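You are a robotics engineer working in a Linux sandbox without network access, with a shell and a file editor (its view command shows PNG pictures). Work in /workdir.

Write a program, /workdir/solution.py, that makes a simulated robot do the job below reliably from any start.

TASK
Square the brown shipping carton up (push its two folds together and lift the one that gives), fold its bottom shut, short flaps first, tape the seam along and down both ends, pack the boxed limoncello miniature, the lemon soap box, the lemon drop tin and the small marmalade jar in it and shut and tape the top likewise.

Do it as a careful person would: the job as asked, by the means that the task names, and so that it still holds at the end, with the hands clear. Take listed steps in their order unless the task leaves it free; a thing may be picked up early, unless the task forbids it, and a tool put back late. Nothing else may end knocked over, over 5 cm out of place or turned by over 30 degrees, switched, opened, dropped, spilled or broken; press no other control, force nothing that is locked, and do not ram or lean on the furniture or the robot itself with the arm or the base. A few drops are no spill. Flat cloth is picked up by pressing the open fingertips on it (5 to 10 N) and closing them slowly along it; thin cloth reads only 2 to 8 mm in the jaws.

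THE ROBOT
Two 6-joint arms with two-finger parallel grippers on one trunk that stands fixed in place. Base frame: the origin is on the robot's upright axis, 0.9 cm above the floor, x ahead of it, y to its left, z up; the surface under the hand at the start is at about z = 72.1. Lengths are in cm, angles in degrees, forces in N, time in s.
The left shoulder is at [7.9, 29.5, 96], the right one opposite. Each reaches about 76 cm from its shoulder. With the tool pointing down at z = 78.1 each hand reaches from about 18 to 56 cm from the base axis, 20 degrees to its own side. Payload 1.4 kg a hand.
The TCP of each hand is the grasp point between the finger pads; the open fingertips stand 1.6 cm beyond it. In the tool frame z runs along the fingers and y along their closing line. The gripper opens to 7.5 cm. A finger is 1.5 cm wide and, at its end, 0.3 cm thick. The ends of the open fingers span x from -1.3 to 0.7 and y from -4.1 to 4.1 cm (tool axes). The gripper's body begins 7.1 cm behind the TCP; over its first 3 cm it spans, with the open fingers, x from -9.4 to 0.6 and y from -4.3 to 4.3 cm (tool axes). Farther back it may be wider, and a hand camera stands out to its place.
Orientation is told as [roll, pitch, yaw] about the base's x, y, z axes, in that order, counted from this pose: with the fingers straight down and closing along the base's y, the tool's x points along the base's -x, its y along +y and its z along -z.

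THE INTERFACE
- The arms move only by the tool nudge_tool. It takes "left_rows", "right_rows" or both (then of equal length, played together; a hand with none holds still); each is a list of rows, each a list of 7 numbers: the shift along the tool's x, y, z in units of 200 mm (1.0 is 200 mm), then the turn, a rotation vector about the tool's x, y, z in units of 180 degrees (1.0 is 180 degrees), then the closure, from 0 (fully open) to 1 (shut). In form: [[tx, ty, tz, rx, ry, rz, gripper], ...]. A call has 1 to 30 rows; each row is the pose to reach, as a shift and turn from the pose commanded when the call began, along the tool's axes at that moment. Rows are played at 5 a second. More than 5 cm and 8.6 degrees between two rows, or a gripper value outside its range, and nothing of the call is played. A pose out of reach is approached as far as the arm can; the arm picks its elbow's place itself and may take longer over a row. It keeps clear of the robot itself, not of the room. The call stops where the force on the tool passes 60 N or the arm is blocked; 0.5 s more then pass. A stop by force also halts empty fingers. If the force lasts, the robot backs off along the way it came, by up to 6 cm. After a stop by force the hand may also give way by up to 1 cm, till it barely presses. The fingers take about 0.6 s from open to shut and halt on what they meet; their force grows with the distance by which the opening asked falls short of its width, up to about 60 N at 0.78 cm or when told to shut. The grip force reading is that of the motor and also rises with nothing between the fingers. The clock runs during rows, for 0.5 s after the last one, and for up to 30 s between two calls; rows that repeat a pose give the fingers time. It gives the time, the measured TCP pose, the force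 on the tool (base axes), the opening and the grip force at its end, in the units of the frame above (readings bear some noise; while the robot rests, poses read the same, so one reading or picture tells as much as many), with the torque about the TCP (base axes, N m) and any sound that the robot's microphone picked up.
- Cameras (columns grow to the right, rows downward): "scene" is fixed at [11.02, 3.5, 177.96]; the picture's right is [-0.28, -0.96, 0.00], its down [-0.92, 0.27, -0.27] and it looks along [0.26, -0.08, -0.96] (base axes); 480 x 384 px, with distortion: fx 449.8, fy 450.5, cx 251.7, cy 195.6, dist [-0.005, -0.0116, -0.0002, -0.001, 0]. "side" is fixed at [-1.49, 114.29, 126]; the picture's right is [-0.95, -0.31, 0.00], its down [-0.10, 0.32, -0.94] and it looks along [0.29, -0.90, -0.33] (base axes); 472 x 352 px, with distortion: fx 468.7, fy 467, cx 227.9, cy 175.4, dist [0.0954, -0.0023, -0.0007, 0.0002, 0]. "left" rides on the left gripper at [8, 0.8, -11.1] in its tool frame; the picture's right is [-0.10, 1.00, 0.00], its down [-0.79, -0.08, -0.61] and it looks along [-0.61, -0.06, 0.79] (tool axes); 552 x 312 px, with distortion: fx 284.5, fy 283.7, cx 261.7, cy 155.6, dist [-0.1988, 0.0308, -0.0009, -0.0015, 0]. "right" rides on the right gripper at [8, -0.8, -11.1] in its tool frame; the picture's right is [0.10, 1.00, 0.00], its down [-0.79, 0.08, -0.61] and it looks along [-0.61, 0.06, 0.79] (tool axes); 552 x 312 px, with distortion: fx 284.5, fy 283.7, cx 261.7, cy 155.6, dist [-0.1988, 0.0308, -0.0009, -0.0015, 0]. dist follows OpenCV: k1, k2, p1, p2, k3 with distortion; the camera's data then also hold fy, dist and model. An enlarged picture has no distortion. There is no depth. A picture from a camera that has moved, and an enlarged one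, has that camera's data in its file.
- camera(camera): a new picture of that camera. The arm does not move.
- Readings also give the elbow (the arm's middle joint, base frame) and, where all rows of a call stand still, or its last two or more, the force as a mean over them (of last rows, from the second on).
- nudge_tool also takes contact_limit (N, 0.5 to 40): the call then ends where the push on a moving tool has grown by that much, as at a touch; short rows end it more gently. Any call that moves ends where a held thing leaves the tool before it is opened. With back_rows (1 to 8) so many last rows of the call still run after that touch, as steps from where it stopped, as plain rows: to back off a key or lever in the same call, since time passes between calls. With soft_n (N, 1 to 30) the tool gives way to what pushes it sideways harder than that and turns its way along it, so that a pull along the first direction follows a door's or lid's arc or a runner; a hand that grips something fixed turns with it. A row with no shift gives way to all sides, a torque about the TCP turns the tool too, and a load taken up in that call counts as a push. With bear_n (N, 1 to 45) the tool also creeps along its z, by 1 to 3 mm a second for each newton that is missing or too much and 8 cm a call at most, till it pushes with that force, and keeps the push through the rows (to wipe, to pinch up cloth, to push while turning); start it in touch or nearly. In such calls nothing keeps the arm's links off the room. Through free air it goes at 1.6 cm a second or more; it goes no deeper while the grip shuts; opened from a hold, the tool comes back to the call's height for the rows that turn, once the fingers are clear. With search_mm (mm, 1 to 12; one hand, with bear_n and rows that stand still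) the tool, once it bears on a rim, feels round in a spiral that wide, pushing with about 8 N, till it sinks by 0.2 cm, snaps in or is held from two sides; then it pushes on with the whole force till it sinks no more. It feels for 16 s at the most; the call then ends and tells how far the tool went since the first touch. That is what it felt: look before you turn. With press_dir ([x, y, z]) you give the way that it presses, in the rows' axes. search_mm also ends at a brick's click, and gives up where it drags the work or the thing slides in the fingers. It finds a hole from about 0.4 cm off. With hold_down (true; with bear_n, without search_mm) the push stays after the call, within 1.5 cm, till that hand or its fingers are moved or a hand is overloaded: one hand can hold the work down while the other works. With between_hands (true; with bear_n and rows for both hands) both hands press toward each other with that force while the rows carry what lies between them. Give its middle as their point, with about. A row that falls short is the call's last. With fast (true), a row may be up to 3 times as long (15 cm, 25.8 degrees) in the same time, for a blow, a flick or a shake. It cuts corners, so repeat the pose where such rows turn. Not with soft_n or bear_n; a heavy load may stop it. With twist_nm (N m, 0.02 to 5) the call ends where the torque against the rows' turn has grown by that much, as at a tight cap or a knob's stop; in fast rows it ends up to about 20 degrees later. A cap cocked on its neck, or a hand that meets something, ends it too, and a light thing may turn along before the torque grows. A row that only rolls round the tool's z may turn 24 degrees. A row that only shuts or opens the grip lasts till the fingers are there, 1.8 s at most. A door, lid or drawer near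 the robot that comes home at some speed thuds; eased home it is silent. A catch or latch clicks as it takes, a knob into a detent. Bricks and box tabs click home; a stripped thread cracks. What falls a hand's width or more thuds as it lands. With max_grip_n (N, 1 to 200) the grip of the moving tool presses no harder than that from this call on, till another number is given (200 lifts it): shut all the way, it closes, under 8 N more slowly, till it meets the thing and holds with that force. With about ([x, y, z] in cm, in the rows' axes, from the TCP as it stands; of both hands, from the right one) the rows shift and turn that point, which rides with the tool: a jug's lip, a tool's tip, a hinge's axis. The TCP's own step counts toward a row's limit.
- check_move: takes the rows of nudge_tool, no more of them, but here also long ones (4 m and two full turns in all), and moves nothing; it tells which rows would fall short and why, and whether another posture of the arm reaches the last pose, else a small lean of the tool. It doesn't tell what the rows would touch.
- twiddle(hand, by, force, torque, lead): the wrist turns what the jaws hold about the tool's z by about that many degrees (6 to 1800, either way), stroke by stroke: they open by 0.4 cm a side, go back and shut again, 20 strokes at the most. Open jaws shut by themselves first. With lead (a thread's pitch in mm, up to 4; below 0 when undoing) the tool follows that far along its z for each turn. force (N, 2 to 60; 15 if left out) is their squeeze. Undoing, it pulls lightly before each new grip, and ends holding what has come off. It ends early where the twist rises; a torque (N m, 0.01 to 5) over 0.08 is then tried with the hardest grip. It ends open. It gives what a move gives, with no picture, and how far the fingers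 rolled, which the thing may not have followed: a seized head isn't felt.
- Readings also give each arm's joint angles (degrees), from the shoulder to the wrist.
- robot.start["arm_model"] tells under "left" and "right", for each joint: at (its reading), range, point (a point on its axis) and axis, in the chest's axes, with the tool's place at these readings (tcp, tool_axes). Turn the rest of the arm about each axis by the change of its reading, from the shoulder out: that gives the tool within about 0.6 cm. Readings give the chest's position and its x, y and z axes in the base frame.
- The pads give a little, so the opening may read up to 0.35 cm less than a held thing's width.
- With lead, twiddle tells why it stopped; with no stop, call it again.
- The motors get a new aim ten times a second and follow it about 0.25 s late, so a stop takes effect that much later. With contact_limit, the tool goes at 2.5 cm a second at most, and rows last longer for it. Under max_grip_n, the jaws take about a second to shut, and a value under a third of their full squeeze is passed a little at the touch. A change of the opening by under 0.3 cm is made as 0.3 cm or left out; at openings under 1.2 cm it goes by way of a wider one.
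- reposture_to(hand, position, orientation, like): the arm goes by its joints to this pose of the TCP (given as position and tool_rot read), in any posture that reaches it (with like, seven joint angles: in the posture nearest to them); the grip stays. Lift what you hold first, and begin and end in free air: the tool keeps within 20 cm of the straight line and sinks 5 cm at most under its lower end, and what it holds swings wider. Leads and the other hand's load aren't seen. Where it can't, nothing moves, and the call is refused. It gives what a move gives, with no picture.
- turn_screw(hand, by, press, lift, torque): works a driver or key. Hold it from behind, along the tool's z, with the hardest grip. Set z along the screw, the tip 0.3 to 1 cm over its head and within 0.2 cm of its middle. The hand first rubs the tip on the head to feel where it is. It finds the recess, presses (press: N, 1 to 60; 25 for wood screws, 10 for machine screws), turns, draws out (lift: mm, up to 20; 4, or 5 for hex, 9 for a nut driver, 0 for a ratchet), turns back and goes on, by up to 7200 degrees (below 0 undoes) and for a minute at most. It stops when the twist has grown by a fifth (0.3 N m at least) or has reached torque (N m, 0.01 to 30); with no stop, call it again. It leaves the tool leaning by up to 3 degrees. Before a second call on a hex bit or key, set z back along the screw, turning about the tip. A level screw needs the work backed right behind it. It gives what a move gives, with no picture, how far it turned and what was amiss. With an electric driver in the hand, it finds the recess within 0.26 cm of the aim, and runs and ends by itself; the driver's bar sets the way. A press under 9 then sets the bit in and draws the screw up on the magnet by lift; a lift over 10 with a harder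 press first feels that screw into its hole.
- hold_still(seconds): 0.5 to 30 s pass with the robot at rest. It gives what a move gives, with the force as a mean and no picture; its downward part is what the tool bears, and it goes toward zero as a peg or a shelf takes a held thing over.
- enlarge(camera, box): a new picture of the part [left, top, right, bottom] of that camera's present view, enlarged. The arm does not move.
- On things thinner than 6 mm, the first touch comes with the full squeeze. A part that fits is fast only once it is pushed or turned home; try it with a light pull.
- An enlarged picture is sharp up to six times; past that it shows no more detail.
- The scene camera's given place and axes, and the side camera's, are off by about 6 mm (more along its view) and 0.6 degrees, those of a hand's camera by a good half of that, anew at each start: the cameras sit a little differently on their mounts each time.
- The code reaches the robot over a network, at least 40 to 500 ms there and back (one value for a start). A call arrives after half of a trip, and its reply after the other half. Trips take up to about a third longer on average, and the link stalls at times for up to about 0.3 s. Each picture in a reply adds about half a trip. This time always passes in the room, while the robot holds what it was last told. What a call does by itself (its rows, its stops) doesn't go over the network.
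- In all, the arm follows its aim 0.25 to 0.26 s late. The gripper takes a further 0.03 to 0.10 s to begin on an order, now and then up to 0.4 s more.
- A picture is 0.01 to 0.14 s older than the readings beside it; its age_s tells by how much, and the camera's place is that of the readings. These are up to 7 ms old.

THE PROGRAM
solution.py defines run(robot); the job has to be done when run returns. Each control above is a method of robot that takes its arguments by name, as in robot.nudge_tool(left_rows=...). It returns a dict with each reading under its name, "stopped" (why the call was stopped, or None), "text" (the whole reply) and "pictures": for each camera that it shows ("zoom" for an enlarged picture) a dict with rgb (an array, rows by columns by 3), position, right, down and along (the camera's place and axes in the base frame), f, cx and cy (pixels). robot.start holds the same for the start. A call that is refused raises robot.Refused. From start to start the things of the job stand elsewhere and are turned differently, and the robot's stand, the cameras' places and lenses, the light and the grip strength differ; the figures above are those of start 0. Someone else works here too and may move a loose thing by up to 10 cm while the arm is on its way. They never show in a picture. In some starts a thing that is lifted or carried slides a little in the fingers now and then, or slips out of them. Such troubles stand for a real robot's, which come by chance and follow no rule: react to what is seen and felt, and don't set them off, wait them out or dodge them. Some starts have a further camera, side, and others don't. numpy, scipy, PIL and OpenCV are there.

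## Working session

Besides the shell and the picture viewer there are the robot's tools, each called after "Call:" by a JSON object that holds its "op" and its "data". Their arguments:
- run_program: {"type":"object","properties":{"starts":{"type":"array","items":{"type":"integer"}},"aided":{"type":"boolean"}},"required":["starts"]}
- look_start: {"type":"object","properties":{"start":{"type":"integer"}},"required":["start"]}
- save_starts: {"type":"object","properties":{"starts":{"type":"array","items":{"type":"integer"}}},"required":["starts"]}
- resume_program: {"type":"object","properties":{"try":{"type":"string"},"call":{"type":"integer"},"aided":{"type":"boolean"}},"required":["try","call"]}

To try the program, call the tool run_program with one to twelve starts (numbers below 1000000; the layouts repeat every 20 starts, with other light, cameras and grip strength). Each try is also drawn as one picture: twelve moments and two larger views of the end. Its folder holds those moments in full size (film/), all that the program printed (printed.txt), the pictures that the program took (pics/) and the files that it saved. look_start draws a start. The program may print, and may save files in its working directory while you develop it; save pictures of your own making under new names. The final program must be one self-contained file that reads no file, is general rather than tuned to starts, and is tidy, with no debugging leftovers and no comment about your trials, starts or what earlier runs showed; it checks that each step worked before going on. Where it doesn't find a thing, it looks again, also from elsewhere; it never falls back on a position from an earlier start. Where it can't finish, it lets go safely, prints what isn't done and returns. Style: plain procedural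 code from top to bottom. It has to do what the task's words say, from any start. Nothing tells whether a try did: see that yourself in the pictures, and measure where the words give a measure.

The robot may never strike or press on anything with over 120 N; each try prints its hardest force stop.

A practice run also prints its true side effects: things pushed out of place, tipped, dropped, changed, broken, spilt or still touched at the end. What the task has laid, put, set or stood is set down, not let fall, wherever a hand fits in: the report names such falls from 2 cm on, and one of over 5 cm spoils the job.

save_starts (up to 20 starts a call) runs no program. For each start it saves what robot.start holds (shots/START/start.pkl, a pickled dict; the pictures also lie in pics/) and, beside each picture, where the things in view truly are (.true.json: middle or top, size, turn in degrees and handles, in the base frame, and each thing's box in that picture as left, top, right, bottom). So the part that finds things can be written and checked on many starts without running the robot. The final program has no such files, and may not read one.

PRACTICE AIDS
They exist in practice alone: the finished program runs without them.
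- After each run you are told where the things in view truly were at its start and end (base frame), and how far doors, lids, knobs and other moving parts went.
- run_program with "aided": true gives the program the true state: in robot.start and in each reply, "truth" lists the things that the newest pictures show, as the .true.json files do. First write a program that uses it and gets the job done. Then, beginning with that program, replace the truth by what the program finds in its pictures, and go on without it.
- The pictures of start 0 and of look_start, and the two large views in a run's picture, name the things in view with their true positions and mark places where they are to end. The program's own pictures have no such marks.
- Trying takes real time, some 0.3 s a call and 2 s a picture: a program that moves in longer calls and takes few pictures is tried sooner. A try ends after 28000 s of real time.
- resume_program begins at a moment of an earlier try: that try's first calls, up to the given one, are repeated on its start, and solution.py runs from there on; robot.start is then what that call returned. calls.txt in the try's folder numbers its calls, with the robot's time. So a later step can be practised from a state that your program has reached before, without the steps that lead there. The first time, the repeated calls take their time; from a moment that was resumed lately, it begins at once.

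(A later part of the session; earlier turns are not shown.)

Call:
{"op": "run_program", "data": {"starts": [240,241,242,247,248,251,252,253,254,256,257,259]}}

```text
start 240: the program ran to its end; ended at 1925 s after 948 calls; force stops 0; side effects: none; picture: runs/130_start240/film.png
truly, at the start (base frame, cm): brown shipping carton middle [35.2, -8.7, 72.3], turned -103.0 degrees; boxed limoncello miniature middle [48.3, 17.9, 74.9], turned -18.0 degrees; brown shipping carton inside top [30.9, -7.7, 80.0], turned -103.0 degrees; lemon soap box middle [45.3, 10.3, 74.5], turned -18.0 degrees; lemon drop tin middle [47.3, 29.1, 74.5], turned -21.0 degrees; small marmalade jar middle [56.5, 25.5, 75.1], turned -21.0 degrees; brown shipping carton left wall middle [36.0, -5.3, 72.9], turned to 2.0 degrees (shut 90.0, open 0.0); brown shipping carton left bottom flap middle [27.8, -3.3, 72.9], turned to 0.0 degrees (shut 90.0, open 0.0); brown shipping carton front bottom flap middle [26.6, -6.6, 72.3], turned to 0.0 degrees (shut 90.0, open 0.0); brown shipping carton back wall middle [31.7, -23.3, 73.2], turned to 178.0 degrees (shut 90.0, open 0.0); brown shipping carton left top flap middle [44.3, -7.3, 72.9], turned to 0.0 degrees (shut 90.0, open 0.0); brown shipping carton back bottom flap middle [23.1, -21.2, 73.2], turned to 0.0 degrees (shut 90.0, open 0.0); brown shipping carton front top flap middle [43.9, -10.8, 72.3], turned to 0.0 degrees (shut 90.0, open 0.0); brown shipping carton back top flap middle [40.4, -25.3, 73.2], turned to 0.0 degrees (shut 90.0, open 0.0); terracotta tile middle [41.7, 62.7, 72.6], turned -98.0 degrees; order board middle [48.9, 19.7, 72.5], turned -21.0 degrees
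truly, at the end (base frame, cm): brown shipping carton middle [50.5, -9.3, 77.3], turned -45.0 degrees; boxed limoncello miniature middle [47.1, -9.7, 74.7], turned -43.0 degrees; brown shipping carton inside top [45.0, -14.7, 72.9], turned -45.0 degrees; lemon soap box middle [39.9, -12.1, 74.3], turned 135.0 degrees; lemon drop tin middle [40.7, -12.0, 77.4], turned -164.0 degrees; small marmalade jar middle [44.8, -16.5, 74.6], turned 148.0 degrees; brown shipping carton back top flap middle [42.5, -17.7, 82.4], turned to 90.3 degrees (shut 90.0, open 0.0)
truly, parts that move: brown shipping carton left wall turns from 90 (shut) to 0 (open) degrees: 2 at the start, 2 to 135 on the way, 88.4 at the end; brown shipping carton left bottom flap turns from 90 (shut) to 0 (open) degrees: 0 at the start, -1 to 158.7 on the way, 89.7 at the end; brown shipping carton front bottom flap turns from 90 (shut) to 0 (open) degrees: 0 at the start, -2 to 90.3 on the way, 90 at the end; brown shipping carton back wall turns from 90 (shut) to 0 (open) degrees: 178 at the start, 45 to 178 on the way, 91.6 at the end; brown shipping carton left top flap turns from 90 (shut) to 0 (open) degrees: 0 at the start, -62.2 to 112.4 on the way, 90 at the end; brown shipping carton back bottom flap turns from 90 (shut) to 0 (open) degrees: 0 at the start, -2.3 to 90.3 on the way, 90 at the end; brown shipping carton front top flap turns from 90 (shut) to 0 (open) degrees: 0 at the start, -1.4 to 90.3 on the way, 90.3 at the end; brown shipping carton back top flap turns from 90 (shut) to 0 (open) degrees: 0 at the start, -2.2 to 90.3 on the way, 90.3 at the end
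Trouble: a thing slipped out of the right hand
The carton is packed, and taped at both ends.

start 241: the program ran to its end; ended at 1968 s after 998 calls; force stops 0; side effects: none; picture: runs/130_start241/film.png
truly, at the start (base frame, cm): brown shipping carton middle [41.6, -38.1, 73.7], turned -108.0 degrees; boxed limoncello miniature middle [50.9, -1.6, 76.3], turned 24.0 degrees; brown shipping carton inside top [37.3, -36.7, 81.4], turned -108.0 degrees; lemon soap box middle [54.2, -10.1, 75.9], turned 24.0 degrees; lemon drop tin middle [42.3, 7.2, 75.9], turned 21.0 degrees; small marmalade jar middle [51.4, 10.7, 76.3], turned 21.0 degrees; brown shipping carton left bottom flap middle [34.6, -32.1, 74.3], turned to 0.0 degrees (shut 90.0, open 0.0); brown shipping carton front bottom flap middle [33.1, -35.3, 73.7], turned to 0.0 degrees (shut 90.0, open 0.0); brown shipping carton left wall middle [42.7, -34.7, 74.3], turned to 2.0 degrees (shut 90.0, open 0.0); brown shipping carton back bottom flap middle [28.5, -49.5, 74.6], turned to 0.0 degrees (shut 90.0, open 0.0); brown shipping carton back wall middle [36.9, -52.3, 74.6], turned to 178.0 degrees (shut 90.0, open 0.0); brown shipping carton left top flap middle [50.8, -37.4, 74.3], turned to 0.0 degrees (shut 90.0, open 0.0); brown shipping carton front top flap middle [50.0, -40.8, 73.7], turned to 0.0 degrees (shut 90.0, open 0.0); terracotta tile middle [55.4, 40.3, 73.9], turned -101.0 degrees; brown shipping carton back top flap middle [45.4, -55.1, 74.6], turned to 0.0 degrees (shut 90.0, open 0.0); blue tape gun middle [39.2, -73.0, 76.4], turned 7.0 degrees
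truly, at the end (base frame, cm): brown shipping carton middle [45.8, -16.9, 78.7], turned -55.0 degrees; boxed limoncello miniature middle [42.4, -16.3, 76.2], turned 127.0 degrees; brown shipping carton inside top [39.5, -21.4, 74.3], turned -55.0 degrees; lemon soap box middle [35.1, -18.1, 75.8], turned -55.0 degrees; lemon drop tin middle [35.8, -18.3, 79.0], turned 172.0 degrees; small marmalade jar middle [39.3, -23.6, 76.0], turned -122.0 degrees; brown shipping carton back top flap middle [36.4, -23.7, 83.8], turned to 90.3 degrees (shut 90.0, open 0.0); brown shipping carton right top flap middle [43.8, -27.5, 83.4], turned to 90.0 degrees (shut 90.0, open 0.0); brown shipping carton back wall middle [33.3, -25.9, 78.7], turned to 90.5 degrees (shut 90.0, open 0.0); brown shipping carton front top flap middle [42.7, -19.2, 83.8], turned to 90.3 degrees (shut 90.0, open 0.0); brown shipping carton left top flap middle [35.3, -15.4, 83.4], turned to 90.0 degrees (shut 90.0, open 0.0)
truly, parts that move: brown shipping carton left bottom flap turns from 90 (shut) to 0 (open) degrees: 0 at the start, 0 to 156.6 on the way, 89.7 at the end; brown shipping carton front bottom flap turns from 90 (shut) to 0 (open) degrees: 0 at the start, -3.6 to 90.3 on the way, 90 at the end; brown shipping carton left wall turns from 90 (shut) to 0 (open) degrees: 2 at the start, 2 to 135 on the way, 89.5 at the end; brown shipping carton back bottom flap turns from 90 (shut) to 0 (open) degrees: 0 at the start, -3.9 to 90.3 on the way, 90 at the end; brown shipping carton back wall turns from 90 (shut) to 0 (open) degrees: 178 at the start, 45 to 178 on the way, 90.5 at the end; brown shipping carton left top flap turns from 90 (shut) to 0 (open) degrees: 0 at the start, -54.8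 to 110.3 on the way, 90 at the end; brown shipping carton front top flap turns from 90 (shut) to 0 (open) degrees: 0 at the start, -2.9 to 90.3 on the way, 90.3 at the end; brown shipping carton back top flap turns from 90 (shut) to 0 (open) degrees: 0 at the start, -5.8 to 90.3 on the way, 90.3 at the end
The carton is packed, and taped at both ends.

start 242: the program ran to its end; ended at 1154 s after 498 calls; force stops 0; side effects: none; picture: runs/130_start242/film.png
truly, at the start (base frame, cm): brown shipping carton middle [34.8, -30.2, 72.5], turned -95.0 degrees; boxed limoncello miniature middle [58.3, -7.5, 75.1], turned 59.0 degrees; brown shipping carton inside top [30.3, -29.8, 80.2], turned -95.0 degrees; lemon soap box middle [64.9, -11.9, 74.7], turned 59.0 degrees; lemon drop tin middle [47.7, -5.9, 74.6], turned 56.0 degrees; small marmalade jar middle [52.9, 1.8, 75.1], turned 56.0 degrees; terracotta tile middle [54.9, 40.3, 72.8], turned 78.0 degrees; brown shipping carton left bottom flap middle [26.6, -25.9, 73.2], turned to 0.0 degrees (shut 90.0, open 0.0); brown shipping carton front bottom flap middle [25.9, -29.4, 72.5], turned to 0.0 degrees (shut 90.0, open 0.0); brown shipping carton left wall middle [35.1, -26.7, 73.2], turned to 2.0 degrees (shut 90.0, open 0.0); brown shipping carton back bottom flap middle [24.6, -44.3, 73.4], turned to 0.0 degrees (shut 90.0, open 0.0); brown shipping carton left top flap middle [43.5, -27.4, 73.2], turned to 0.0 degrees (shut 90.0, open 0.0); brown shipping carton back wall middle [33.5, -45.1, 73.4], turned to 178.0 degrees (shut 90.0, open 0.0); brown shipping carton front top flap middle [43.6, -30.9, 72.5], turned to 0.0 degrees (shut 90.0, open 0.0); brown shipping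 carton back top flap middle [42.3, -45.9, 73.4], turned to 0.0 degrees (shut 90.0, open 0.0); folded blue t-shirt middle [73.7, 35.1, 77.5], turned -102.0 degrees
truly, at the end (base frame, cm): brown shipping carton middle [31.5, -30.9, 85.0], turned -46.0 degrees; boxed limoncello miniature middle [58.5, -6.5, 75.1], turned 62.0 degrees; brown shipping carton inside top [36.9, -25.5, 89.5], turned -46.0 degrees; lemon soap box middle [65.2, -10.6, 74.7], turned 62.0 degrees; lemon drop tin middle [47.7, -5.5, 74.6], turned 59.0 degrees; small marmalade jar middle [52.6, 2.5, 75.1], turned 59.0 degrees; brown shipping carton front bottom flap middle [34.2, -28.3, 90.1], turned to 90.3 degrees (shut 90.0, open 0.0); brown shipping carton right bottom flap middle [42.4, -30.9, 89.7], turned to 90.2 degrees (shut 90.0, open 0.0); brown shipping carton left bottom flap middle [31.9, -20.6, 89.6], turned to 91.7 degrees (shut 90.0, open 0.0); brown shipping carton back bottom flap middle [40.1, -23.3, 90.1], turned to 90.3 degrees (shut 90.0, open 0.0); brown shipping carton right wall middle [45.0, -33.7, 85.0], turned to 87.6 degrees (shut 90.0, open 0.0); brown shipping carton left wall middle [29.3, -17.8, 85.0], turned to 87.6 degrees (shut 90.0, open 0.0); brown shipping carton back wall middle [42.8, -20.6, 85.0], turned to 92.4 degrees (shut 90.0, open 0.0); brown shipping carton front top flap middle [31.5, -30.9, 76.1], turned to 0.3 degrees (shut 90.0, open 0.0)
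truly, parts that move: brown shipping carton left bottom flap turns from 90 (shut) to 0 (open) degrees: 0 at the start, -0.3 to 157.2 on the way, 91.7 at the end; brown shipping carton front bottom flap turns from 90 (shut) to 0 (open) degrees: 0 at the start, -2.3 to 90.4 on the way, 90.3 at the end; brown shipping carton left wall turns from 90 (shut) to 0 (open) degrees: 2 at the start, 2 to 135 on the way, 87.6 at the end; brown shipping carton back bottom flap turns from 90 (shut) to 0 (open) degrees: 0 at the start, -1.6 to 90.4 on the way, 90.3 at the end; brown shipping carton left top flap turns from 90 (shut) to 0 (open) degrees: 0 at the start, 0 to 3.2 on the way, 1.3 at the end; brown shipping carton back wall turns from 90 (shut) to 0 (open) degrees: 178 at the start, 45 to 178 on the way, 92.4 at the end; brown shipping carton front top flap turns from 90 (shut) to 0 (open) degrees: 0 at the start, -0.7 to 9.2 on the way, 0.3 at the end; brown shipping carton back top flap turns from 90 (shut) to 0 (open) degrees: 0 at the start, -1.4 to 1 on the way, 0.4 at the end
Trouble: the left hand cannot reach where it should go
Trouble: the left hand cannot reach where it should go
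Trouble: the left hand cannot reach where it should go
Trouble: the left hand cannot reach where it should go
Trouble: the left hand cannot reach where it should go
Not done: pack the goods, fold the top shut, tape the top, put the tape gun back

start 247: the program ran to its end; ended at 2134 s after 1012 calls; force stops 0; side effects: none; picture: runs/130_start247/film.png
truly, at the start (base frame, cm): brown shipping carton middle [44.1, -1.3, 73.7], turned -75.0 degrees; boxed limoncello miniature middle [42.2, 30.9, 76.2], turned 155.0 degrees; brown shipping carton inside top [39.8, -2.5, 81.4], turned -75.0 degrees; lemon soap box middle [46.1, 38.3, 75.8], turned 155.0 degrees; lemon drop tin middle [41.4, 19.6, 75.7], turned 152.0 degrees; small marmalade jar middle [33.2, 23.9, 76.3], turned 152.0 degrees; order board middle [41.2, 29.2, 73.9], turned 152.0 degrees; brown shipping carton left bottom flap middle [35.0, -0.1, 74.4], turned to 0.0 degrees (shut 90.0, open 0.0); brown shipping carton front bottom flap middle [35.5, -3.6, 73.7], turned to 0.0 degrees (shut 90.0, open 0.0); brown shipping carton back bottom flap middle [39.4, -18.1, 74.6], turned to 0.0 degrees (shut 90.0, open 0.0); brown shipping carton left wall middle [43.2, 2.1, 74.4], turned to 2.0 degrees (shut 90.0, open 0.0); brown shipping carton back wall middle [48.0, -15.8, 74.6], turned to 178.0 degrees (shut 90.0, open 0.0); brown shipping carton left top flap middle [51.4, 4.3, 74.4], turned to 0.0 degrees (shut 90.0, open 0.0); brown shipping carton front top flap middle [52.7, 1.0, 73.7], turned to 0.0 degrees (shut 90.0, open 0.0); brown shipping carton back top flap middle [56.6, -13.5, 74.6], turned to 0.0 degrees (shut 90.0, open 0.0)
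truly, at the end (base frame, cm): brown shipping carton middle [52.3, -8.0, 78.8], turned -44.0 degrees; boxed limoncello miniature middle [49.3, -8.1, 76.1], turned 137.0 degrees; brown shipping carton inside top [47.0, -13.5, 74.3], turned -44.0 degrees; lemon soap box middle [42.4, -10.9, 75.8], turned 136.0 degrees; lemon drop tin middle [43.1, -11.7, 78.7], turned -136.0 degrees; small marmalade jar middle [47.7, -15.4, 76.1], turned -17.0 degrees
truly, parts that move: brown shipping carton left bottom flap turns from 90 (shut) to 0 (open) degrees: 0 at the start, -0.6 to 155.2 on the way, 89.7 at the end; brown shipping carton front bottom flap turns from 90 (shut) to 0 (open) degrees: 0 at the start, -1.8 to 90.1 on the way, 90 at the end; brown shipping carton back bottom flap turns from 90 (shut) to 0 (open) degrees: 0 at the start, -2.2 to 90.3 on the way, 90 at the end; brown shipping carton left wall turns from 90 (shut) to 0 (open) degrees: 2 at the start, 2 to 135 on the way, 87.5 at the end; brown shipping carton back wall turns from 90 (shut) to 0 (open) degrees: 178 at the start, 45 to 178 on the way, 92.5 at the end; brown shipping carton left top flap turns from 90 (shut) to 0 (open) degrees: 0 at the start, -51.1 to 110.7 on the way, 90 at the end; brown shipping carton front top flap turns from 90 (shut) to 0 (open) degrees: 0 at the start, -1.6 to 90.3 on the way, 90.3 at the end; brown shipping carton back top flap turns from 90 (shut) to 0 (open) degrees: 0 at the start, -2.2 to 90 on the way, 90 at the end
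The carton is packed, and taped at both ends.

start 248: the program ran to its end; ended at 2048 s after 1049 calls; force stops 0; side effects: none; picture: runs/130_start248/film.png
truly, at the start (base frame, cm): brown shipping carton middle [30.8, -9.9, 72.7], turned -13.0 degrees; boxed limoncello miniature middle [41.7, 19.4, 75.3], turned 72.0 degrees; brown shipping carton inside top [29.7, -14.3, 80.4], turned -13.0 degrees; lemon soap box middle [49.7, 16.3, 74.9], turned 72.0 degrees; lemon drop tin middle [30.0, 19.0, 74.7], turned 69.0 degrees; small marmalade jar middle [33.4, 27.6, 75.6], turned 69.0 degrees; brown shipping carton back bottom flap middle [43.3, -22.0, 73.7], turned to 0.0 degrees (shut 90.0, open 0.0); brown shipping carton back wall middle [45.4, -13.3, 73.7], turned to 178.0 degrees (shut 90.0, open 0.0); brown shipping carton front bottom flap middle [28.7, -18.6, 72.7], turned to 0.0 degrees (shut 90.0, open 0.0); brown shipping carton left bottom flap middle [25.4, -17.4, 73.4], turned to 0.0 degrees (shut 90.0, open 0.0); brown shipping carton left wall middle [27.3, -9.1, 73.4], turned to 2.0 degrees (shut 90.0, open 0.0); order board middle [39.8, 20.2, 73.0], turned 69.0 degrees; brown shipping carton back top flap middle [47.4, -4.7, 73.7], turned to 0.0 degrees (shut 90.0, open 0.0); brown shipping carton front top flap middle [32.8, -1.3, 72.7], turned to 0.0 degrees (shut 90.0, open 0.0); brown shipping carton left top flap middle [29.3, -0.9, 73.4], turned to 0.0 degrees (shut 90.0, open 0.0); brown shipping carton right top flap middle [50.7, -5.9, 73.0], turned to -0.0 degrees (shut 90.0, open 0.0)
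truly, at the end (base frame, cm): brown shipping carton middle [53.8, -6.5, 77.8], turned -42.0 degrees; boxed limoncello miniature middle [50.5, -6.7, 75.2], turned -40.0 degrees; brown shipping carton inside top [48.6, -12.1, 73.3], turned -42.0 degrees; lemon soap box middle [43.6, -9.7, 74.8], turned 137.0 degrees; lemon drop tin middle [44.3, -9.8, 77.8], turned 65.0 degrees; small marmalade jar middle [48.9, -14.2, 75.3], turned 81.0 degrees
truly, parts that move: brown shipping carton back bottom flap turns from 90 (shut) to 0 (open) degrees: 0 at the start, -3.4 to 90.3 on the way, 90 at the end; brown shipping carton back wall turns from 90 (shut) to 0 (open) degrees: 178 at the start, 45 to 178 on the way, 92.5 at the end; brown shipping carton front bottom flap turns from 90 (shut) to 0 (open) degrees: 0 at the start, -2.3 to 90.3 on the way, 90 at the end; brown shipping carton left bottom flap turns from 90 (shut) to 0 (open) degrees: 0 at the start, -0.7 to 159.1 on the way, 89.7 at the end; brown shipping carton left wall turns from 90 (shut) to 0 (open) degrees: 2 at the start, 2 to 135 on the way, 87.5 at the end; brown shipping carton back top flap turns from 90 (shut) to 0 (open) degrees: 0 at the start, -2.3 to 90.3 on the way, 90.3 at the end; brown shipping carton front top flap turns from 90 (shut) to 0 (open) degrees: 0 at the start, -2.1 to 90.3 on the way, 90.3 at the end; brown shipping carton left top flap turns from 90 (shut) to 0 (open) degrees: 0 at the start, -57.6 to 110.2 on the way, 90 at the end
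The carton is packed, and taped at both ends.

start 251: the program ran to its end; ended at 1940 s after 984 calls; force stops 0; side effects: none; picture: runs/130_start251/film.png
truly, at the start (base frame, cm): brown shipping carton middle [42.8, -16.1, 72.9], turned -102.0 degrees; boxed limoncello miniature middle [59.7, 12.3, 75.3], turned 71.0 degrees; brown shipping carton inside top [38.4, -15.2, 80.5], turned -102.0 degrees; lemon soap box middle [68.0, 9.0, 74.9], turned 71.0 degrees; lemon drop tin middle [47.7, 12.3, 75.0], turned 68.0 degrees; small marmalade jar middle [51.2, 20.7, 75.5], turned 68.0 degrees; terracotta tile middle [45.1, 60.3, 73.1], turned -89.0 degrees; brown shipping carton front bottom flap middle [34.1, -14.3, 72.9], turned to 0.0 degrees (shut 90.0, open 0.0); brown shipping carton left bottom flap middle [35.2, -10.9, 73.5], turned to 0.0 degrees (shut 90.0, open 0.0); brown shipping carton back bottom flap middle [31.0, -29.0, 73.8], turned to 0.0 degrees (shut 90.0, open 0.0); brown shipping carton left wall middle [43.5, -12.7, 73.5], turned to 2.0 degrees (shut 90.0, open 0.0); brown shipping carton back wall middle [39.7, -30.8, 73.8], turned to 178.0 degrees (shut 90.0, open 0.0); brown shipping carton left top flap middle [51.8, -14.4, 73.5], turned to 0.0 degrees (shut 90.0, open 0.0); brown shipping carton front top flap middle [51.5, -18.0, 72.9], turned to 0.0 degrees (shut 90.0, open 0.0); brown shipping carton back top flap middle [48.4, -32.6, 73.8], turned to 0.0 degrees (shut 90.0, open 0.0); folded blue t-shirt middle [64.6, 59.7, 77.8], turned -89.0 degrees
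truly, at the end (base frame, cm): brown shipping carton middle [53.6, -6.3, 77.9], turned -42.0 degrees; boxed limoncello miniature middle [50.4, -7.3, 75.1], turned 143.0 degrees; brown shipping carton inside top [48.5, -12.0, 73.5], turned -42.0 degrees; lemon soap box middle [43.6, -9.4, 74.8], turned -44.0 degrees; lemon drop tin middle [43.6, -9.2, 77.7], turned 139.0 degrees; small marmalade jar middle [48.9, -14.0, 75.2], turned 159.0 degrees
truly, parts that move: brown shipping carton front bottom flap turns from 90 (shut) to 0 (open) degrees: 0 at the start, -3.3 to 90.3 on the way, 90 at the end; brown shipping carton left bottom flap turns from 90 (shut) to 0 (open) degrees: 0 at the start, -0.4 to 153.9 on the way, 89.7 at the end; brown shipping carton back bottom flap turns from 90 (shut) to 0 (open) degrees: 0 at the start, -4.4 to 90.3 on the way, 90 at the end; brown shipping carton left wall turns from 90 (shut) to 0 (open) degrees: 2 at the start, 2 to 135 on the way, 89.1 at the end; brown shipping carton back wall turns from 90 (shut) to 0 (open) degrees: 178 at the start, 45 to 178 on the way, 90.9 at the end; brown shipping carton left top flap turns from 90 (shut) to 0 (open) degrees: 0 at the start, -59.5 to 111.5 on the way, 90 at the end; brown shipping carton front top flap turns from 90 (shut) to 0 (open) degrees: 0 at the start, -2.5 to 90.3 on the way, 90.3 at the end; brown shipping carton back top flap turns from 90 (shut) to 0 (open) degrees: 0 at the start, -5.7 to 90.3 on the way, 90.3 at the end
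The carton is packed, and taped at both ends.

start 252: the program ran to its end; ended at 1899 s after 975 calls; force stops 0; side effects: none; picture: runs/130_start252/film.png
truly, at the start (base frame, cm): brown shipping carton middle [25.0, -27.7, 72.8], turned -126.0 degrees; boxed limoncello miniature middle [42.7, -0.6, 75.3], turned -60.0 degrees; brown shipping carton inside top [21.4, -25.1, 80.5], turned -126.0 degrees; lemon soap box middle [35.2, -4.4, 74.9], turned -60.0 degrees; lemon drop tin middle [49.9, 7.9, 74.9], turned -63.0 degrees; small marmalade jar middle [53.9, 0.1, 75.5], turned -63.0 degrees; terracotta tile middle [41.7, 44.4, 73.1], turned -103.0 degrees; brown shipping carton left top flap middle [34.0, -29.8, 73.5], turned to 0.0 degrees (shut 90.0, open 0.0); brown shipping carton front top flap middle [32.2, -32.8, 72.8], turned to 0.0 degrees (shut 90.0, open 0.0); brown shipping carton left wall middle [27.1, -24.8, 73.5], turned to 2.0 degrees (shut 90.0, open 0.0); brown shipping carton back wall middle [16.3, -39.9, 73.8], turned to 178.0 degrees (shut 90.0, open 0.0); brown shipping carton back top flap middle [23.5, -45.0, 73.8], turned to 0.0 degrees (shut 90.0, open 0.0); brown shipping carton left bottom flap middle [20.2, -19.9, 73.5], turned to 0.0 degrees (shut 90.0, open 0.0); brown shipping carton front bottom flap middle [17.8, -22.5, 72.8], turned to 0.0 degrees (shut 90.0, open 0.0); folded blue t-shirt middle [60.4, 39.1, 77.8], turned -103.0 degrees; folded blue t-shirt middle [60.4, 38.6, 75.7], turned -102.0 degrees
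truly, at the end (base frame, cm): brown shipping carton middle [51.9, -21.3, 77.9], turned -52.0 degrees; boxed limoncello miniature middle [48.3, -21.5, 75.2], turned 134.0 degrees; brown shipping carton inside top [45.9, -26.1, 73.4], turned -52.0 degrees; lemon soap box middle [41.3, -22.7, 74.9], turned 127.0 degrees; lemon drop tin middle [42.2, -23.5, 77.8], turned 22.0 degrees; small marmalade jar middle [45.8, -28.5, 75.3], turned -75.0 degrees; brown shipping carton back top flap middle [43.0, -28.7, 83.0], turned to 90.3 degrees (shut 90.0, open 0.0); brown shipping carton left top flap middle [41.5, -20.4, 82.6], turned to 90.0 degrees (shut 90.0, open 0.0); brown shipping carton back wall middle [40.1, -31.0, 77.9], turned to 91.0 degrees (shut 90.0, open 0.0)
truly, parts that move: brown shipping carton left top flap turns from 90 (shut) to 0 (open) degrees: 0 at the start, -86.2 to 105.2 on the way, 90 at the end; brown shipping carton front top flap turns from 90 (shut) to 0 (open) degrees: 0 at the start, -1.8 to 90.3 on the way, 90.3 at the end; brown shipping carton left wall turns from 90 (shut) to 0 (open) degrees: 2 at the start, 2 to 135 on the way, 89 at the end; brown shipping carton back wall turns from 90 (shut) to 0 (open) degrees: 178 at the start, 45 to 178 on the way, 91 at the end; brown shipping carton back top flap turns from 90 (shut) to 0 (open) degrees: 0 at the start, -2.1 to 90.3 on the way, 90.3 at the end; brown shipping carton left bottom flap turns from 90 (shut) to 0 (open) degrees: 0 at the start, -0.7 to 157.8 on the way, 89.7 at the end; brown shipping carton front bottom flap turns from 90 (shut) to 0 (open) degrees: 0 at the start, -4.2 to 90.3 on the way, 90 at the end; brown shipping carton back bottom flap turns from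 90 (shut) to 0 (open) degrees: 0 at the start, -5.5 to 90.3 on the way, 90 at the end
The carton is packed, and taped at both ends.

start 253: the program ran to its end; ended at 1872 s after 926 calls; force stops 0; side effects: none; picture: runs/130_start253/film.png
truly, at the start (base frame, cm): brown shipping carton middle [38.7, -27.6, 72.3], turned -112.0 degrees; boxed limoncello miniature middle [48.2, 4.4, 74.9], turned 155.0 degrees; brown shipping carton inside top [34.5, -26.0, 80.0], turned -112.0 degrees; lemon soap box middle [52.0, 11.6, 74.5], turned 155.0 degrees; lemon drop tin middle [47.8, -6.7, 74.4], turned 152.0 degrees; small marmalade jar middle [39.1, -2.1, 74.9], turned 152.0 degrees; brown shipping carton left bottom flap middle [32.1, -21.2, 73.0], turned to 0.0 degrees (shut 90.0, open 0.0); brown shipping carton front bottom flap middle [30.4, -24.3, 72.3], turned to 0.0 degrees (shut 90.0, open 0.0); terracotta tile middle [37.2, 49.5, 72.6], turned -91.0 degrees; brown shipping carton left wall middle [40.0, -24.3, 73.0], turned to 2.0 degrees (shut 90.0, open 0.0); folded blue t-shirt middle [56.7, 48.3, 77.3], turned -90.0 degrees; brown shipping carton back bottom flap middle [24.9, -38.2, 73.2], turned to 0.0 degrees (shut 90.0, open 0.0); folded blue t-shirt middle [56.7, 47.8, 75.2], turned -89.0 degrees; brown shipping carton back wall middle [33.1, -41.5, 73.2], turned to 178.0 degrees (shut 90.0, open 0.0); brown shipping carton left top flap middle [47.8, -27.5, 73.0], turned to 0.0 degrees (shut 90.0, open 0.0); brown shipping carton front top flap middle [46.9, -30.9, 72.3], turned to 0.0 degrees (shut 90.0, open 0.0)
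truly, at the end (base frame, cm): brown shipping carton middle [41.1, -17.6, 77.4], turned -54.0 degrees; boxed limoncello miniature middle [37.6, -17.3, 74.7], turned -49.0 degrees; brown shipping carton inside top [34.9, -22.1, 72.9], turned -54.0 degrees; lemon soap box middle [30.8, -18.5, 74.4], turned -54.0 degrees; lemon drop tin middle [31.2, -18.9, 77.4], turned -19.0 degrees; small marmalade jar middle [35.1, -24.4, 74.6], turned 81.0 degrees; brown shipping carton back top flap middle [31.8, -24.5, 82.4], turned to 90.2 degrees (shut 90.0, open 0.0); brown shipping carton right top flap middle [39.2, -28.2, 82.1], turned to 90.0 degrees (shut 90.0, open 0.0); brown shipping carton front top flap middle [38.0, -19.9, 82.4], turned to 90.3 degrees (shut 90.0, open 0.0); brown shipping carton back wall middle [28.7, -26.8, 77.4], turned to 90.6 degrees (shut 90.0, open 0.0); brown shipping carton left top flap middle [30.6, -16.2, 82.1], turned to 90.0 degrees (shut 90.0, open 0.0); brown shipping carton right wall middle [41.5, -31.3, 77.4], turned to 89.4 degrees (shut 90.0, open 0.0)
truly, parts that move: brown shipping carton left bottom flap turns from 90 (shut) to 0 (open) degrees: 0 at the start, -0.3 to 160 on the way, 89.7 at the end; brown shipping carton front bottom flap turns from 90 (shut) to 0 (open) degrees: 0 at the start, -2 to 90.4 on the way, 90 at the end; brown shipping carton left wall turns from 90 (shut) to 0 (open) degrees: 2 at the start, 2 to 135 on the way, 89.4 at the end; brown shipping carton back bottom flap turns from 90 (shut) to 0 (open) degrees: 0 at the start, -3 to 90.4 on the way, 90 at the end; brown shipping carton back wall turns from 90 (shut) to 0 (open) degrees: 178 at the start, 45 to 178 on the way, 90.6 at the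 end; brown shipping carton left top flap turns from 90 (shut) to 0 (open) degrees: 0 at the start, -54.2 to 108.4 on the way, 90 at the end; brown shipping carton front top flap turns from 90 (shut) to 0 (open) degrees: 0 at the start, -1.8 to 90.3 on the way, 90.3 at the end; brown shipping carton right bottom flap turns from 90 (shut) to 0 (open) degrees: -0 at the start, -6.3 to 159.6 on the way, 89.7 at the end
The carton is packed, and taped at both ends.

start 254: the program ran to its end; ended at 2214 s after 987 calls; force stops 0; side effects: none; picture: runs/130_start254/film.png
truly, at the start (base frame, cm): brown shipping carton middle [39.8, -17.6, 73.2], turned -66.0 degrees; boxed limoncello miniature middle [44.1, 11.1, 75.9], turned 61.0 degrees; brown shipping carton inside top [35.7, -19.5, 80.9], turned -66.0 degrees; lemon soap box middle [51.5, 6.4, 75.4], turned 61.0 degrees; lemon drop tin middle [32.4, 13.0, 75.4], turned 58.0 degrees; small marmalade jar middle [37.3, 20.8, 75.9], turned 58.0 degrees; brown shipping carton left bottom flap middle [30.6, -17.9, 73.8], turned to 0.0 degrees (shut 90.0, open 0.0); brown shipping carton left wall middle [38.3, -14.4, 73.8], turned to 2.0 degrees (shut 90.0, open 0.0); brown shipping carton front bottom flap middle [31.7, -21.3, 73.2], turned to 0.0 degrees (shut 90.0, open 0.0); order board middle [42.3, 12.2, 73.4], turned 58.0 degrees; brown shipping carton left top flap middle [46.1, -10.9, 73.8], turned to 0.0 degrees (shut 90.0, open 0.0); brown shipping carton front top flap middle [47.9, -14.0, 73.2], turned to 0.0 degrees (shut 90.0, open 0.0); brown shipping carton back bottom flap middle [37.8, -35.0, 74.1], turned to 0.0 degrees (shut 90.0, open 0.0); brown shipping carton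 back wall middle [45.9, -31.3, 74.1], turned to 178.0 degrees (shut 90.0, open 0.0); brown shipping carton back top flap middle [54.0, -27.6, 74.1], turned to 0.0 degrees (shut 90.0, open 0.0)
truly, at the end (base frame, cm): brown shipping carton middle [53.0, -10.9, 78.3], turned -45.0 degrees; boxed limoncello miniature middle [49.9, -10.9, 75.6], turned -44.0 degrees; brown shipping carton inside top [47.6, -16.4, 73.8], turned -45.0 degrees; lemon soap box middle [43.3, -13.6, 75.3], turned 135.0 degrees; lemon drop tin middle [43.6, -13.8, 78.4], turned 61.0 degrees; small marmalade jar middle [48.1, -18.4, 75.5], turned -117.0 degrees; brown shipping carton back top flap middle [45.4, -19.5, 83.3], turned to 90.3 degrees (shut 90.0, open 0.0)
truly, parts that move: brown shipping carton left bottom flap turns from 90 (shut) to 0 (open) degrees: 0 at the start, -0.3 to 158.9 on the way, 89.7 at the end; brown shipping carton left wall turns from 90 (shut) to 0 (open) degrees: 2 at the start, 2 to 135 on the way, 87.5 at the end; brown shipping carton front bottom flap turns from 90 (shut) to 0 (open) degrees: 0 at the start, -2.6 to 90.3 on the way, 90 at the end; brown shipping carton left top flap turns from 90 (shut) to 0 (open) degrees: 0 at the start, -52.4 to 108.3 on the way, 90 at the end; brown shipping carton front top flap turns from 90 (shut) to 0 (open) degrees: 0 at the start, -1.3 to 90.3 on the way, 90.3 at the end; brown shipping carton back bottom flap turns from 90 (shut) to 0 (open) degrees: 0 at the start, -3.2 to 90.3 on the way, 90 at the end; brown shipping carton back wall turns from 90 (shut) to 0 (open) degrees: 178 at the start, 45 to 178 on the way, 92.5 at the end; brown shipping carton back top flap turns from 90 (shut) to 0 (open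) degrees: 0 at the start, -6.1 to 90.3 on the way, 90.3 at the end
The carton is packed, and taped at both ends.

start 256: the program ran to its end; ended at 2371 s after 1132 calls; force stops 0; side effects: none; picture: runs/130_start256/film.png
truly, at the start (base frame, cm): brown shipping carton middle [39.3, -18.8, 73.0], turned -67.0 degrees; boxed limoncello miniature middle [45.1, 11.9, 75.6], turned -35.0 degrees; brown shipping carton inside top [35.2, -20.5, 80.7], turned -67.0 degrees; lemon soap box middle [39.9, 5.1, 75.1], turned -35.0 degrees; lemon drop tin middle [47.8, 23.3, 75.2], turned -38.0 degrees; small marmalade jar middle [55.4, 17.4, 75.8], turned -38.0 degrees; terracotta tile middle [38.3, 55.7, 73.3], turned -87.0 degrees; brown shipping carton left bottom flap middle [30.1, -18.9, 73.7], turned to 0.0 degrees (shut 90.0, open 0.0); brown shipping carton front bottom flap middle [31.1, -22.3, 73.0], turned to 0.0 degrees (shut 90.0, open 0.0); brown shipping carton left wall middle [37.9, -15.5, 73.7], turned to 2.0 degrees (shut 90.0, open 0.0); brown shipping carton back bottom flap middle [37.0, -36.0, 73.9], turned to 0.0 degrees (shut 90.0, open 0.0); folded blue t-shirt middle [57.8, 55.7, 78.0], turned -87.0 degrees; folded blue t-shirt middle [57.9, 55.2, 75.9], turned -86.0 degrees; brown shipping carton back wall middle [45.2, -32.5, 73.9], turned to 178.0 degrees (shut 90.0, open 0.0); brown shipping carton left top flap middle [45.7, -12.2, 73.7], turned to 0.0 degrees (shut 90.0, open 0.0); brown shipping carton front top flap middle [47.4, -15.3, 73.0], turned to 0.0 degrees (shut 90.0, open 0.0)
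truly, at the end (base frame, cm): brown shipping carton middle [51.4, -12.2, 78.1], turned -43.0 degrees; boxed limoncello miniature middle [48.0, -12.6, 75.4], turned 140.0 degrees; brown shipping carton inside top [46.2, -17.8, 73.6], turned -43.0 degrees; lemon soap box middle [41.2, -15.0, 75.1], turned 136.0 degrees; lemon drop tin middle [41.6, -15.4, 78.2], turned 137.0 degrees; small marmalade jar middle [46.2, -19.6, 75.5], turned 171.0 degrees; brown shipping carton back top flap middle [43.9, -20.9, 83.1], turned to 90.3 degrees (shut 90.0, open 0.0)
truly, parts that move: brown shipping carton left bottom flap turns from 90 (shut) to 0 (open) degrees: 0 at the start, 0 to 155.7 on the way, 89.7 at the end; brown shipping carton front bottom flap turns from 90 (shut) to 0 (open) degrees: 0 at the start, -5.6 to 90.3 on the way, 90 at the end; brown shipping carton left wall turns from 90 (shut) to 0 (open) degrees: 2 at the start, 2 to 135 on the way, 88.3 at the end; brown shipping carton back bottom flap turns from 90 (shut) to 0 (open) degrees: 0 at the start, -5.7 to 90.3 on the way, 90 at the end; brown shipping carton back wall turns from 90 (shut) to 0 (open) degrees: 178 at the start, 45 to 178 on the way, 91.7 at the end; brown shipping carton left top flap turns from 90 (shut) to 0 (open) degrees: 0 at the start, -55.2 to 107.1 on the way, 90 at the end; brown shipping carton front top flap turns from 90 (shut) to 0 (open) degrees: 0 at the start, -2.2 to 90.3 on the way, 90.3 at the end; brown shipping carton back top flap turns from 90 (shut) to 0 (open) degrees: 0 at the start, -5.7 to 90.3 on the way, 90.3 at the end
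The carton is packed, and taped at both ends.

start 257: the program ran to its end; ended at 2402 s after 1145 calls; force stops 0; side effects: none; picture: runs/130_start257/film.png
truly, at the start (base frame, cm): brown shipping carton middle [32.2, -7.0, 72.3], turned 14.0 degrees; boxed limoncello miniature middle [29.3, 21.7, 74.9], turned -64.0 degrees; brown shipping carton inside top [33.3, -11.3, 79.9], turned 14.0 degrees; lemon soap box middle [22.0, 18.5, 74.4], turned -64.0 degrees; lemon drop tin middle [36.4, 30.0, 74.4], turned -67.0 degrees; small marmalade jar middle [40.2, 21.2, 74.9], turned -67.0 degrees; brown shipping carton left wall middle [28.8, -7.8, 72.9], turned to 2.0 degrees (shut 90.0, open 0.0); brown shipping carton left top flap middle [26.7, 0.4, 72.9], turned to 0.0 degrees (shut 90.0, open 0.0); brown shipping carton front top flap middle [30.0, 1.6, 72.3], turned to 0.0 degrees (shut 90.0, open 0.0); brown shipping carton left bottom flap middle [30.9, -16.1, 72.9], turned to 0.0 degrees (shut 90.0, open 0.0); order board middle [31.0, 22.4, 72.5], turned -67.0 degrees; brown shipping carton front bottom flap middle [34.4, -15.6, 72.3], turned to 0.0 degrees (shut 90.0, open 0.0); brown shipping carton back wall middle [46.8, -3.3, 73.2], turned to 178.0 degrees (shut 90.0, open 0.0); brown shipping carton back top flap middle [44.6, 5.4, 73.2], turned to 0.0 degrees (shut 90.0, open 0.0); brown shipping carton back bottom flap middle [49.0, -11.9, 73.2], turned to 0.0 degrees (shut 90.0, open 0.0); brown shipping carton right top flap middle [48.1, 5.8, 72.5], turned to -0.0 degrees (shut 90.0, open 0.0)
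truly, at the end (base frame, cm): brown shipping carton middle [55.0, -5.6, 77.3], turned -40.0 degrees; boxed limoncello miniature middle [52.0, -6.2, 74.8], turned -38.0 degrees; brown shipping carton inside top [50.1, -11.5, 72.9], turned -40.0 degrees; lemon soap box middle [45.2, -9.3, 74.4], turned -41.0 degrees; lemon drop tin middle [45.8, -9.5, 77.5], turned -9.0 degrees; small marmalade jar middle [48.2, -16.2, 74.6], turned -13.0 degrees
truly, parts that move: brown shipping carton left wall turns from 90 (shut) to 0 (open) degrees: 2 at the start, 2 to 135 on the way, 88.5 at the end; brown shipping carton left top flap turns from 90 (shut) to 0 (open) degrees: 0 at the start, -66.3 to 107.3 on the way, 90 at the end; brown shipping carton front top flap turns from 90 (shut) to 0 (open) degrees: 0 at the start, -1.3 to 90.3 on the way, 90.3 at the end; brown shipping carton left bottom flap turns from 90 (shut) to 0 (open) degrees: 0 at the start, -2.8 to 158.1 on the way, 89.7 at the end; brown shipping carton front bottom flap turns from 90 (shut) to 0 (open) degrees: 0 at the start, -2.3 to 90.3 on the way, 90 at the end; brown shipping carton back wall turns from 90 (shut) to 0 (open) degrees: 178 at the start, 45 to 178 on the way, 91.5 at the end; brown shipping carton back top flap turns from 90 (shut) to 0 (open) degrees: 0 at the start, -2.2 to 90.3 on the way, 90.3 at the end; brown shipping carton back bottom flap turns from 90 (shut) to 0 (open) degrees: 0 at the start, -1.2 to 90.3 on the way, 90 at the end
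The carton is packed, and taped at both ends.

start 259: the program ran to its end; ended at 1939 s after 1040 calls; force stops 0; side effects: none; picture: runs/130_start259/film.png
truly, at the start (base frame, cm): brown shipping carton middle [39.6, -8.4, 72.7], turned -61.0 degrees; boxed limoncello miniature middle [43.8, 19.7, 75.1], turned 126.0 degrees; brown shipping carton inside top [35.7, -10.5, 80.4], turned -61.0 degrees; lemon soap box middle [51.0, 24.4, 74.7], turned 126.0 degrees; lemon drop tin middle [37.7, 9.7, 74.9], turned 123.0 degrees; small marmalade jar middle [32.2, 18.1, 75.4], turned 123.0 degrees; order board middle [42.1, 18.6, 72.9], turned 123.0 degrees; brown shipping carton left bottom flap middle [30.4, -9.4, 73.3], turned to 0.0 degrees (shut 90.0, open 0.0); brown shipping carton front bottom flap middle [31.8, -12.7, 72.7], turned to 0.0 degrees (shut 90.0, open 0.0); brown shipping carton left wall middle [37.9, -5.3, 73.3], turned to 2.0 degrees (shut 90.0, open 0.0); brown shipping carton left top flap middle [45.3, -1.2, 73.3], turned to 0.0 degrees (shut 90.0, open 0.0); brown shipping carton back bottom flap middle [39.0, -25.8, 73.6], turned to 0.0 degrees (shut 90.0, open 0.0); brown shipping carton back wall middle [46.8, -21.5, 73.6], turned to 178.0 degrees (shut 90.0, open 0.0); brown shipping carton front top flap middle [47.3, -4.1, 72.7], turned to 0.0 degrees (shut 90.0, open 0.0); brown shipping carton back top flap middle [54.6, -17.2, 73.6], turned to 0.0 degrees (shut 90.0, open 0.0); lemon print tea towel middle [62.1, 42.8, 74.3], its own corners [[69.1, 49.1, 72.6], [53.2, 50.5, 72.6], [64.1, 27.7, 72.6], [74.7, 48.7, 72.6]], 31% lying open
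truly, at the end (base frame, cm): brown shipping carton middle [54.0, -6.6, 77.7], turned -43.0 degrees; boxed limoncello miniature middle [50.7, -7.0, 75.0], turned 139.0 degrees; brown shipping carton inside top [48.8, -12.2, 73.3], turned -43.0 degrees; lemon soap box middle [44.0, -9.8, 74.6], turned 138.0 degrees; lemon drop tin middle [44.4, -9.7, 77.7], turned -70.0 degrees; small marmalade jar middle [49.3, -14.3, 75.2], turned -40.0 degrees
truly, parts that move: brown shipping carton left bottom flap turns from 90 (shut) to 0 (open) degrees: 0 at the start, -0.5 to 158.8 on the way, 89.7 at the end; brown shipping carton front bottom flap turns from 90 (shut) to 0 (open) degrees: 0 at the start, -2.6 to 90.3 on the way, 90 at the end; brown shipping carton left wall turns from 90 (shut) to 0 (open) degrees: 2 at the start, 2 to 135 on the way, 87.5 at the end; brown shipping carton left top flap turns from 90 (shut) to 0 (open) degrees: 0 at the start, -55.6 to 113.3 on the way, 90 at the end; brown shipping carton back bottom flap turns from 90 (shut) to 0 (open) degrees: 0 at the start, -3 to 90.3 on the way, 90 at the end; brown shipping carton back wall turns from 90 (shut) to 0 (open) degrees: 178 at the start, 45 to 178 on the way, 92.5 at the end; brown shipping carton front top flap turns from 90 (shut) to 0 (open) degrees: 0 at the start, -2.7 to 90.3 on the way, 90.3 at the end; brown shipping carton back top flap turns from 90 (shut) to 0 (open) degrees: 0 at the start, -2.3 to 90.3 on the way, 90.2 at the end
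The carton is packed, and taped at both ends.
```

```bash
cd /workdir; cmp solution.py /tmp/solution_131.py && echo same; ls runs/130_start242 runs/130_start242/film; ls runs/130_start242/pics | tail -8; tail -40 runs/130_start242/calls.txt | cut -c1-220; cat src/main.py
```

```text
same
runs/130_start242:
calls.txt
film
film.png
pics
printed.txt
solution.py

runs/130_start242/film:
00_0s.png
01_66s.png
02_94s.png
03_180s.png
04_223s.png
05_372s.png
06_459s.png
07_653s.png
08_804s.png
09_1100s.png
10_1132s.png
11_1154s.png
531_zoom.json
531_zoom.png
538_zoom.json
538_zoom.png
539_scene.json
539_scene.png
540_zoom.json
540_zoom.png
459 1110.3 s nudge_tool
460 1110.7 s enlarge
461 1111.4 s camera
462 1112.0 s enlarge
463 1114.2 s nudge_tool
464 1115.9 s nudge_tool
465 1117.0 s nudge_tool
466 1118.2 s nudge_tool
467 1119.7 s nudge_tool
468 1120.8 s nudge_tool
469 1121.2 s enlarge
470 1121.9 s camera
471 1122.5 s enlarge
472 1124.7 s nudge_tool
473 1126.4 s nudge_tool
474 1127.5 s nudge_tool
475 1128.6 s nudge_tool
476 1130.2 s nudge_tool
477 1131.3 s nudge_tool
478 1131.7 s enlarge
479 1132.3 s camera
480 1133.0 s enlarge
481 1135.0 s nudge_tool
482 1136.5 s nudge_tool
483 1137.7 s nudge_tool
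484 1138.8 s nudge_tool
485 1140.3 s nudge_tool
486 1141.4 s nudge_tool
487 1141.8 s enlarge
488 1142.6 s camera
489 1143.2 s enlarge
490 1145.3 s nudge_tool
491 1146.8 s nudge_tool
492 1148.0 s nudge_tool
493 1149.2 s nudge_tool
494 1150.7 s nudge_tool
495 1151.9 s nudge_tool
496 1152.2 s enlarge
497 1152.9 s camera
498 1153.5 s enlarge
# ---------------------------------------------------------------- the job

def get_ready():
    """Finds all things, and calibrates arms and cameras on the flat carton."""
    see_flat_carton(on_bench((40, -20)), 40, 1)
    survey()
    place_flat_carton(4)
    calibrate()
    survey()
    S['gun home'] = S['poses']['gun']


def let_go(hands=HANDS):
    """Lays back what the hands hold and takes them clear of everything."""
    for hand in hands:
        T = measured(hand)
        away = eased(hand, shifted(T, (0, SIDE[hand], 3)) @ pose((0, 0, -4))) if clearance(hand, T)[1] < 4 else T
        if S['held'][hand] is None:
            release(hand, gap(hand) + 2, [away])
        else:
            move(speed=6, **{hand: [T, away]})
    park(*(hand for hand in HANDS if S['held'][hand] is None))
    if S['held']['right'] is not None and 'gun' not in S['things']:
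        lay_gun()
    elif any(load is not None for load in S['held'].values()):
        set_down(*S['taken'])
    park(*HANDS)


def take_stock():
    """Sees how the carton stands after a step was broken off, and where the gun lies if it has slipped."""
    K = S['carton']
    flaps = [(wall, end) for wall in WALLS for end in ENDS if ENDS[end] * K[2, 1] > 0.9 and S['folds'].get((wall, end), 0) < 75]
    see_carton(spread=2.5, angle_spread=3 if S['folds'] else 30, flaps=flaps)
    if 'gun' not in S['things']:
        G = pose(on_bench(at(S['lost at'] @ inv(GUN_GRIP), GUN_MIDDLE)))
        S['poses']['gun'], S['things']['gun'] = G, [(G, vec(25, 25, 10))]
        see_gun(30)


STEPS = (('find the things', get_ready), ('square the carton', square_up), ('fold the bottom shut', shut_bottom),
         ('tape the bottom', tape_end, 'bottom'), ('pack the goods', pack_goods), ('fold the top shut', shut_top),
         ('tape the top', tape_end, 'top'), ('put the tape gun back', put_gun_back))


def managed(step, *details):
    """Does a step and tells whether it worked."""
    try:
        step(*details)
    except (Failed, S['robot'].Refused) as trouble:
        print('Trouble:', trouble)
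        print(whence(trouble)); look()  #dev
        return False
    return True


def accomplished(step, *details):
    """Tries a step up to five times, letting go and looking at the carton after each failure."""
    for _ in range(5):
        if managed(step, *details):
            return True
        free = any(managed(let_go, hands) for hands in (HANDS, HANDS[::-1], HANDS))
        if not (free and (step is get_ready or managed(take_stock))):
            break
    return False


def run(robot):
    begin(robot)
    dev_begin(robot, STATE)  #dev
    for k, (_, *step) in enumerate(STEPS):
        if k < S.get('step', 0): continue  #dev
        if not accomplished(*step):
            print('Not done:', ', '.join(name for name, *_ in STEPS[k:]))
            return
        S['step'] = k + 1; checkpoint(str(k + 1))  #dev
    managed(let_go)
    print('The carton is packed, and taped at both ends.')
```

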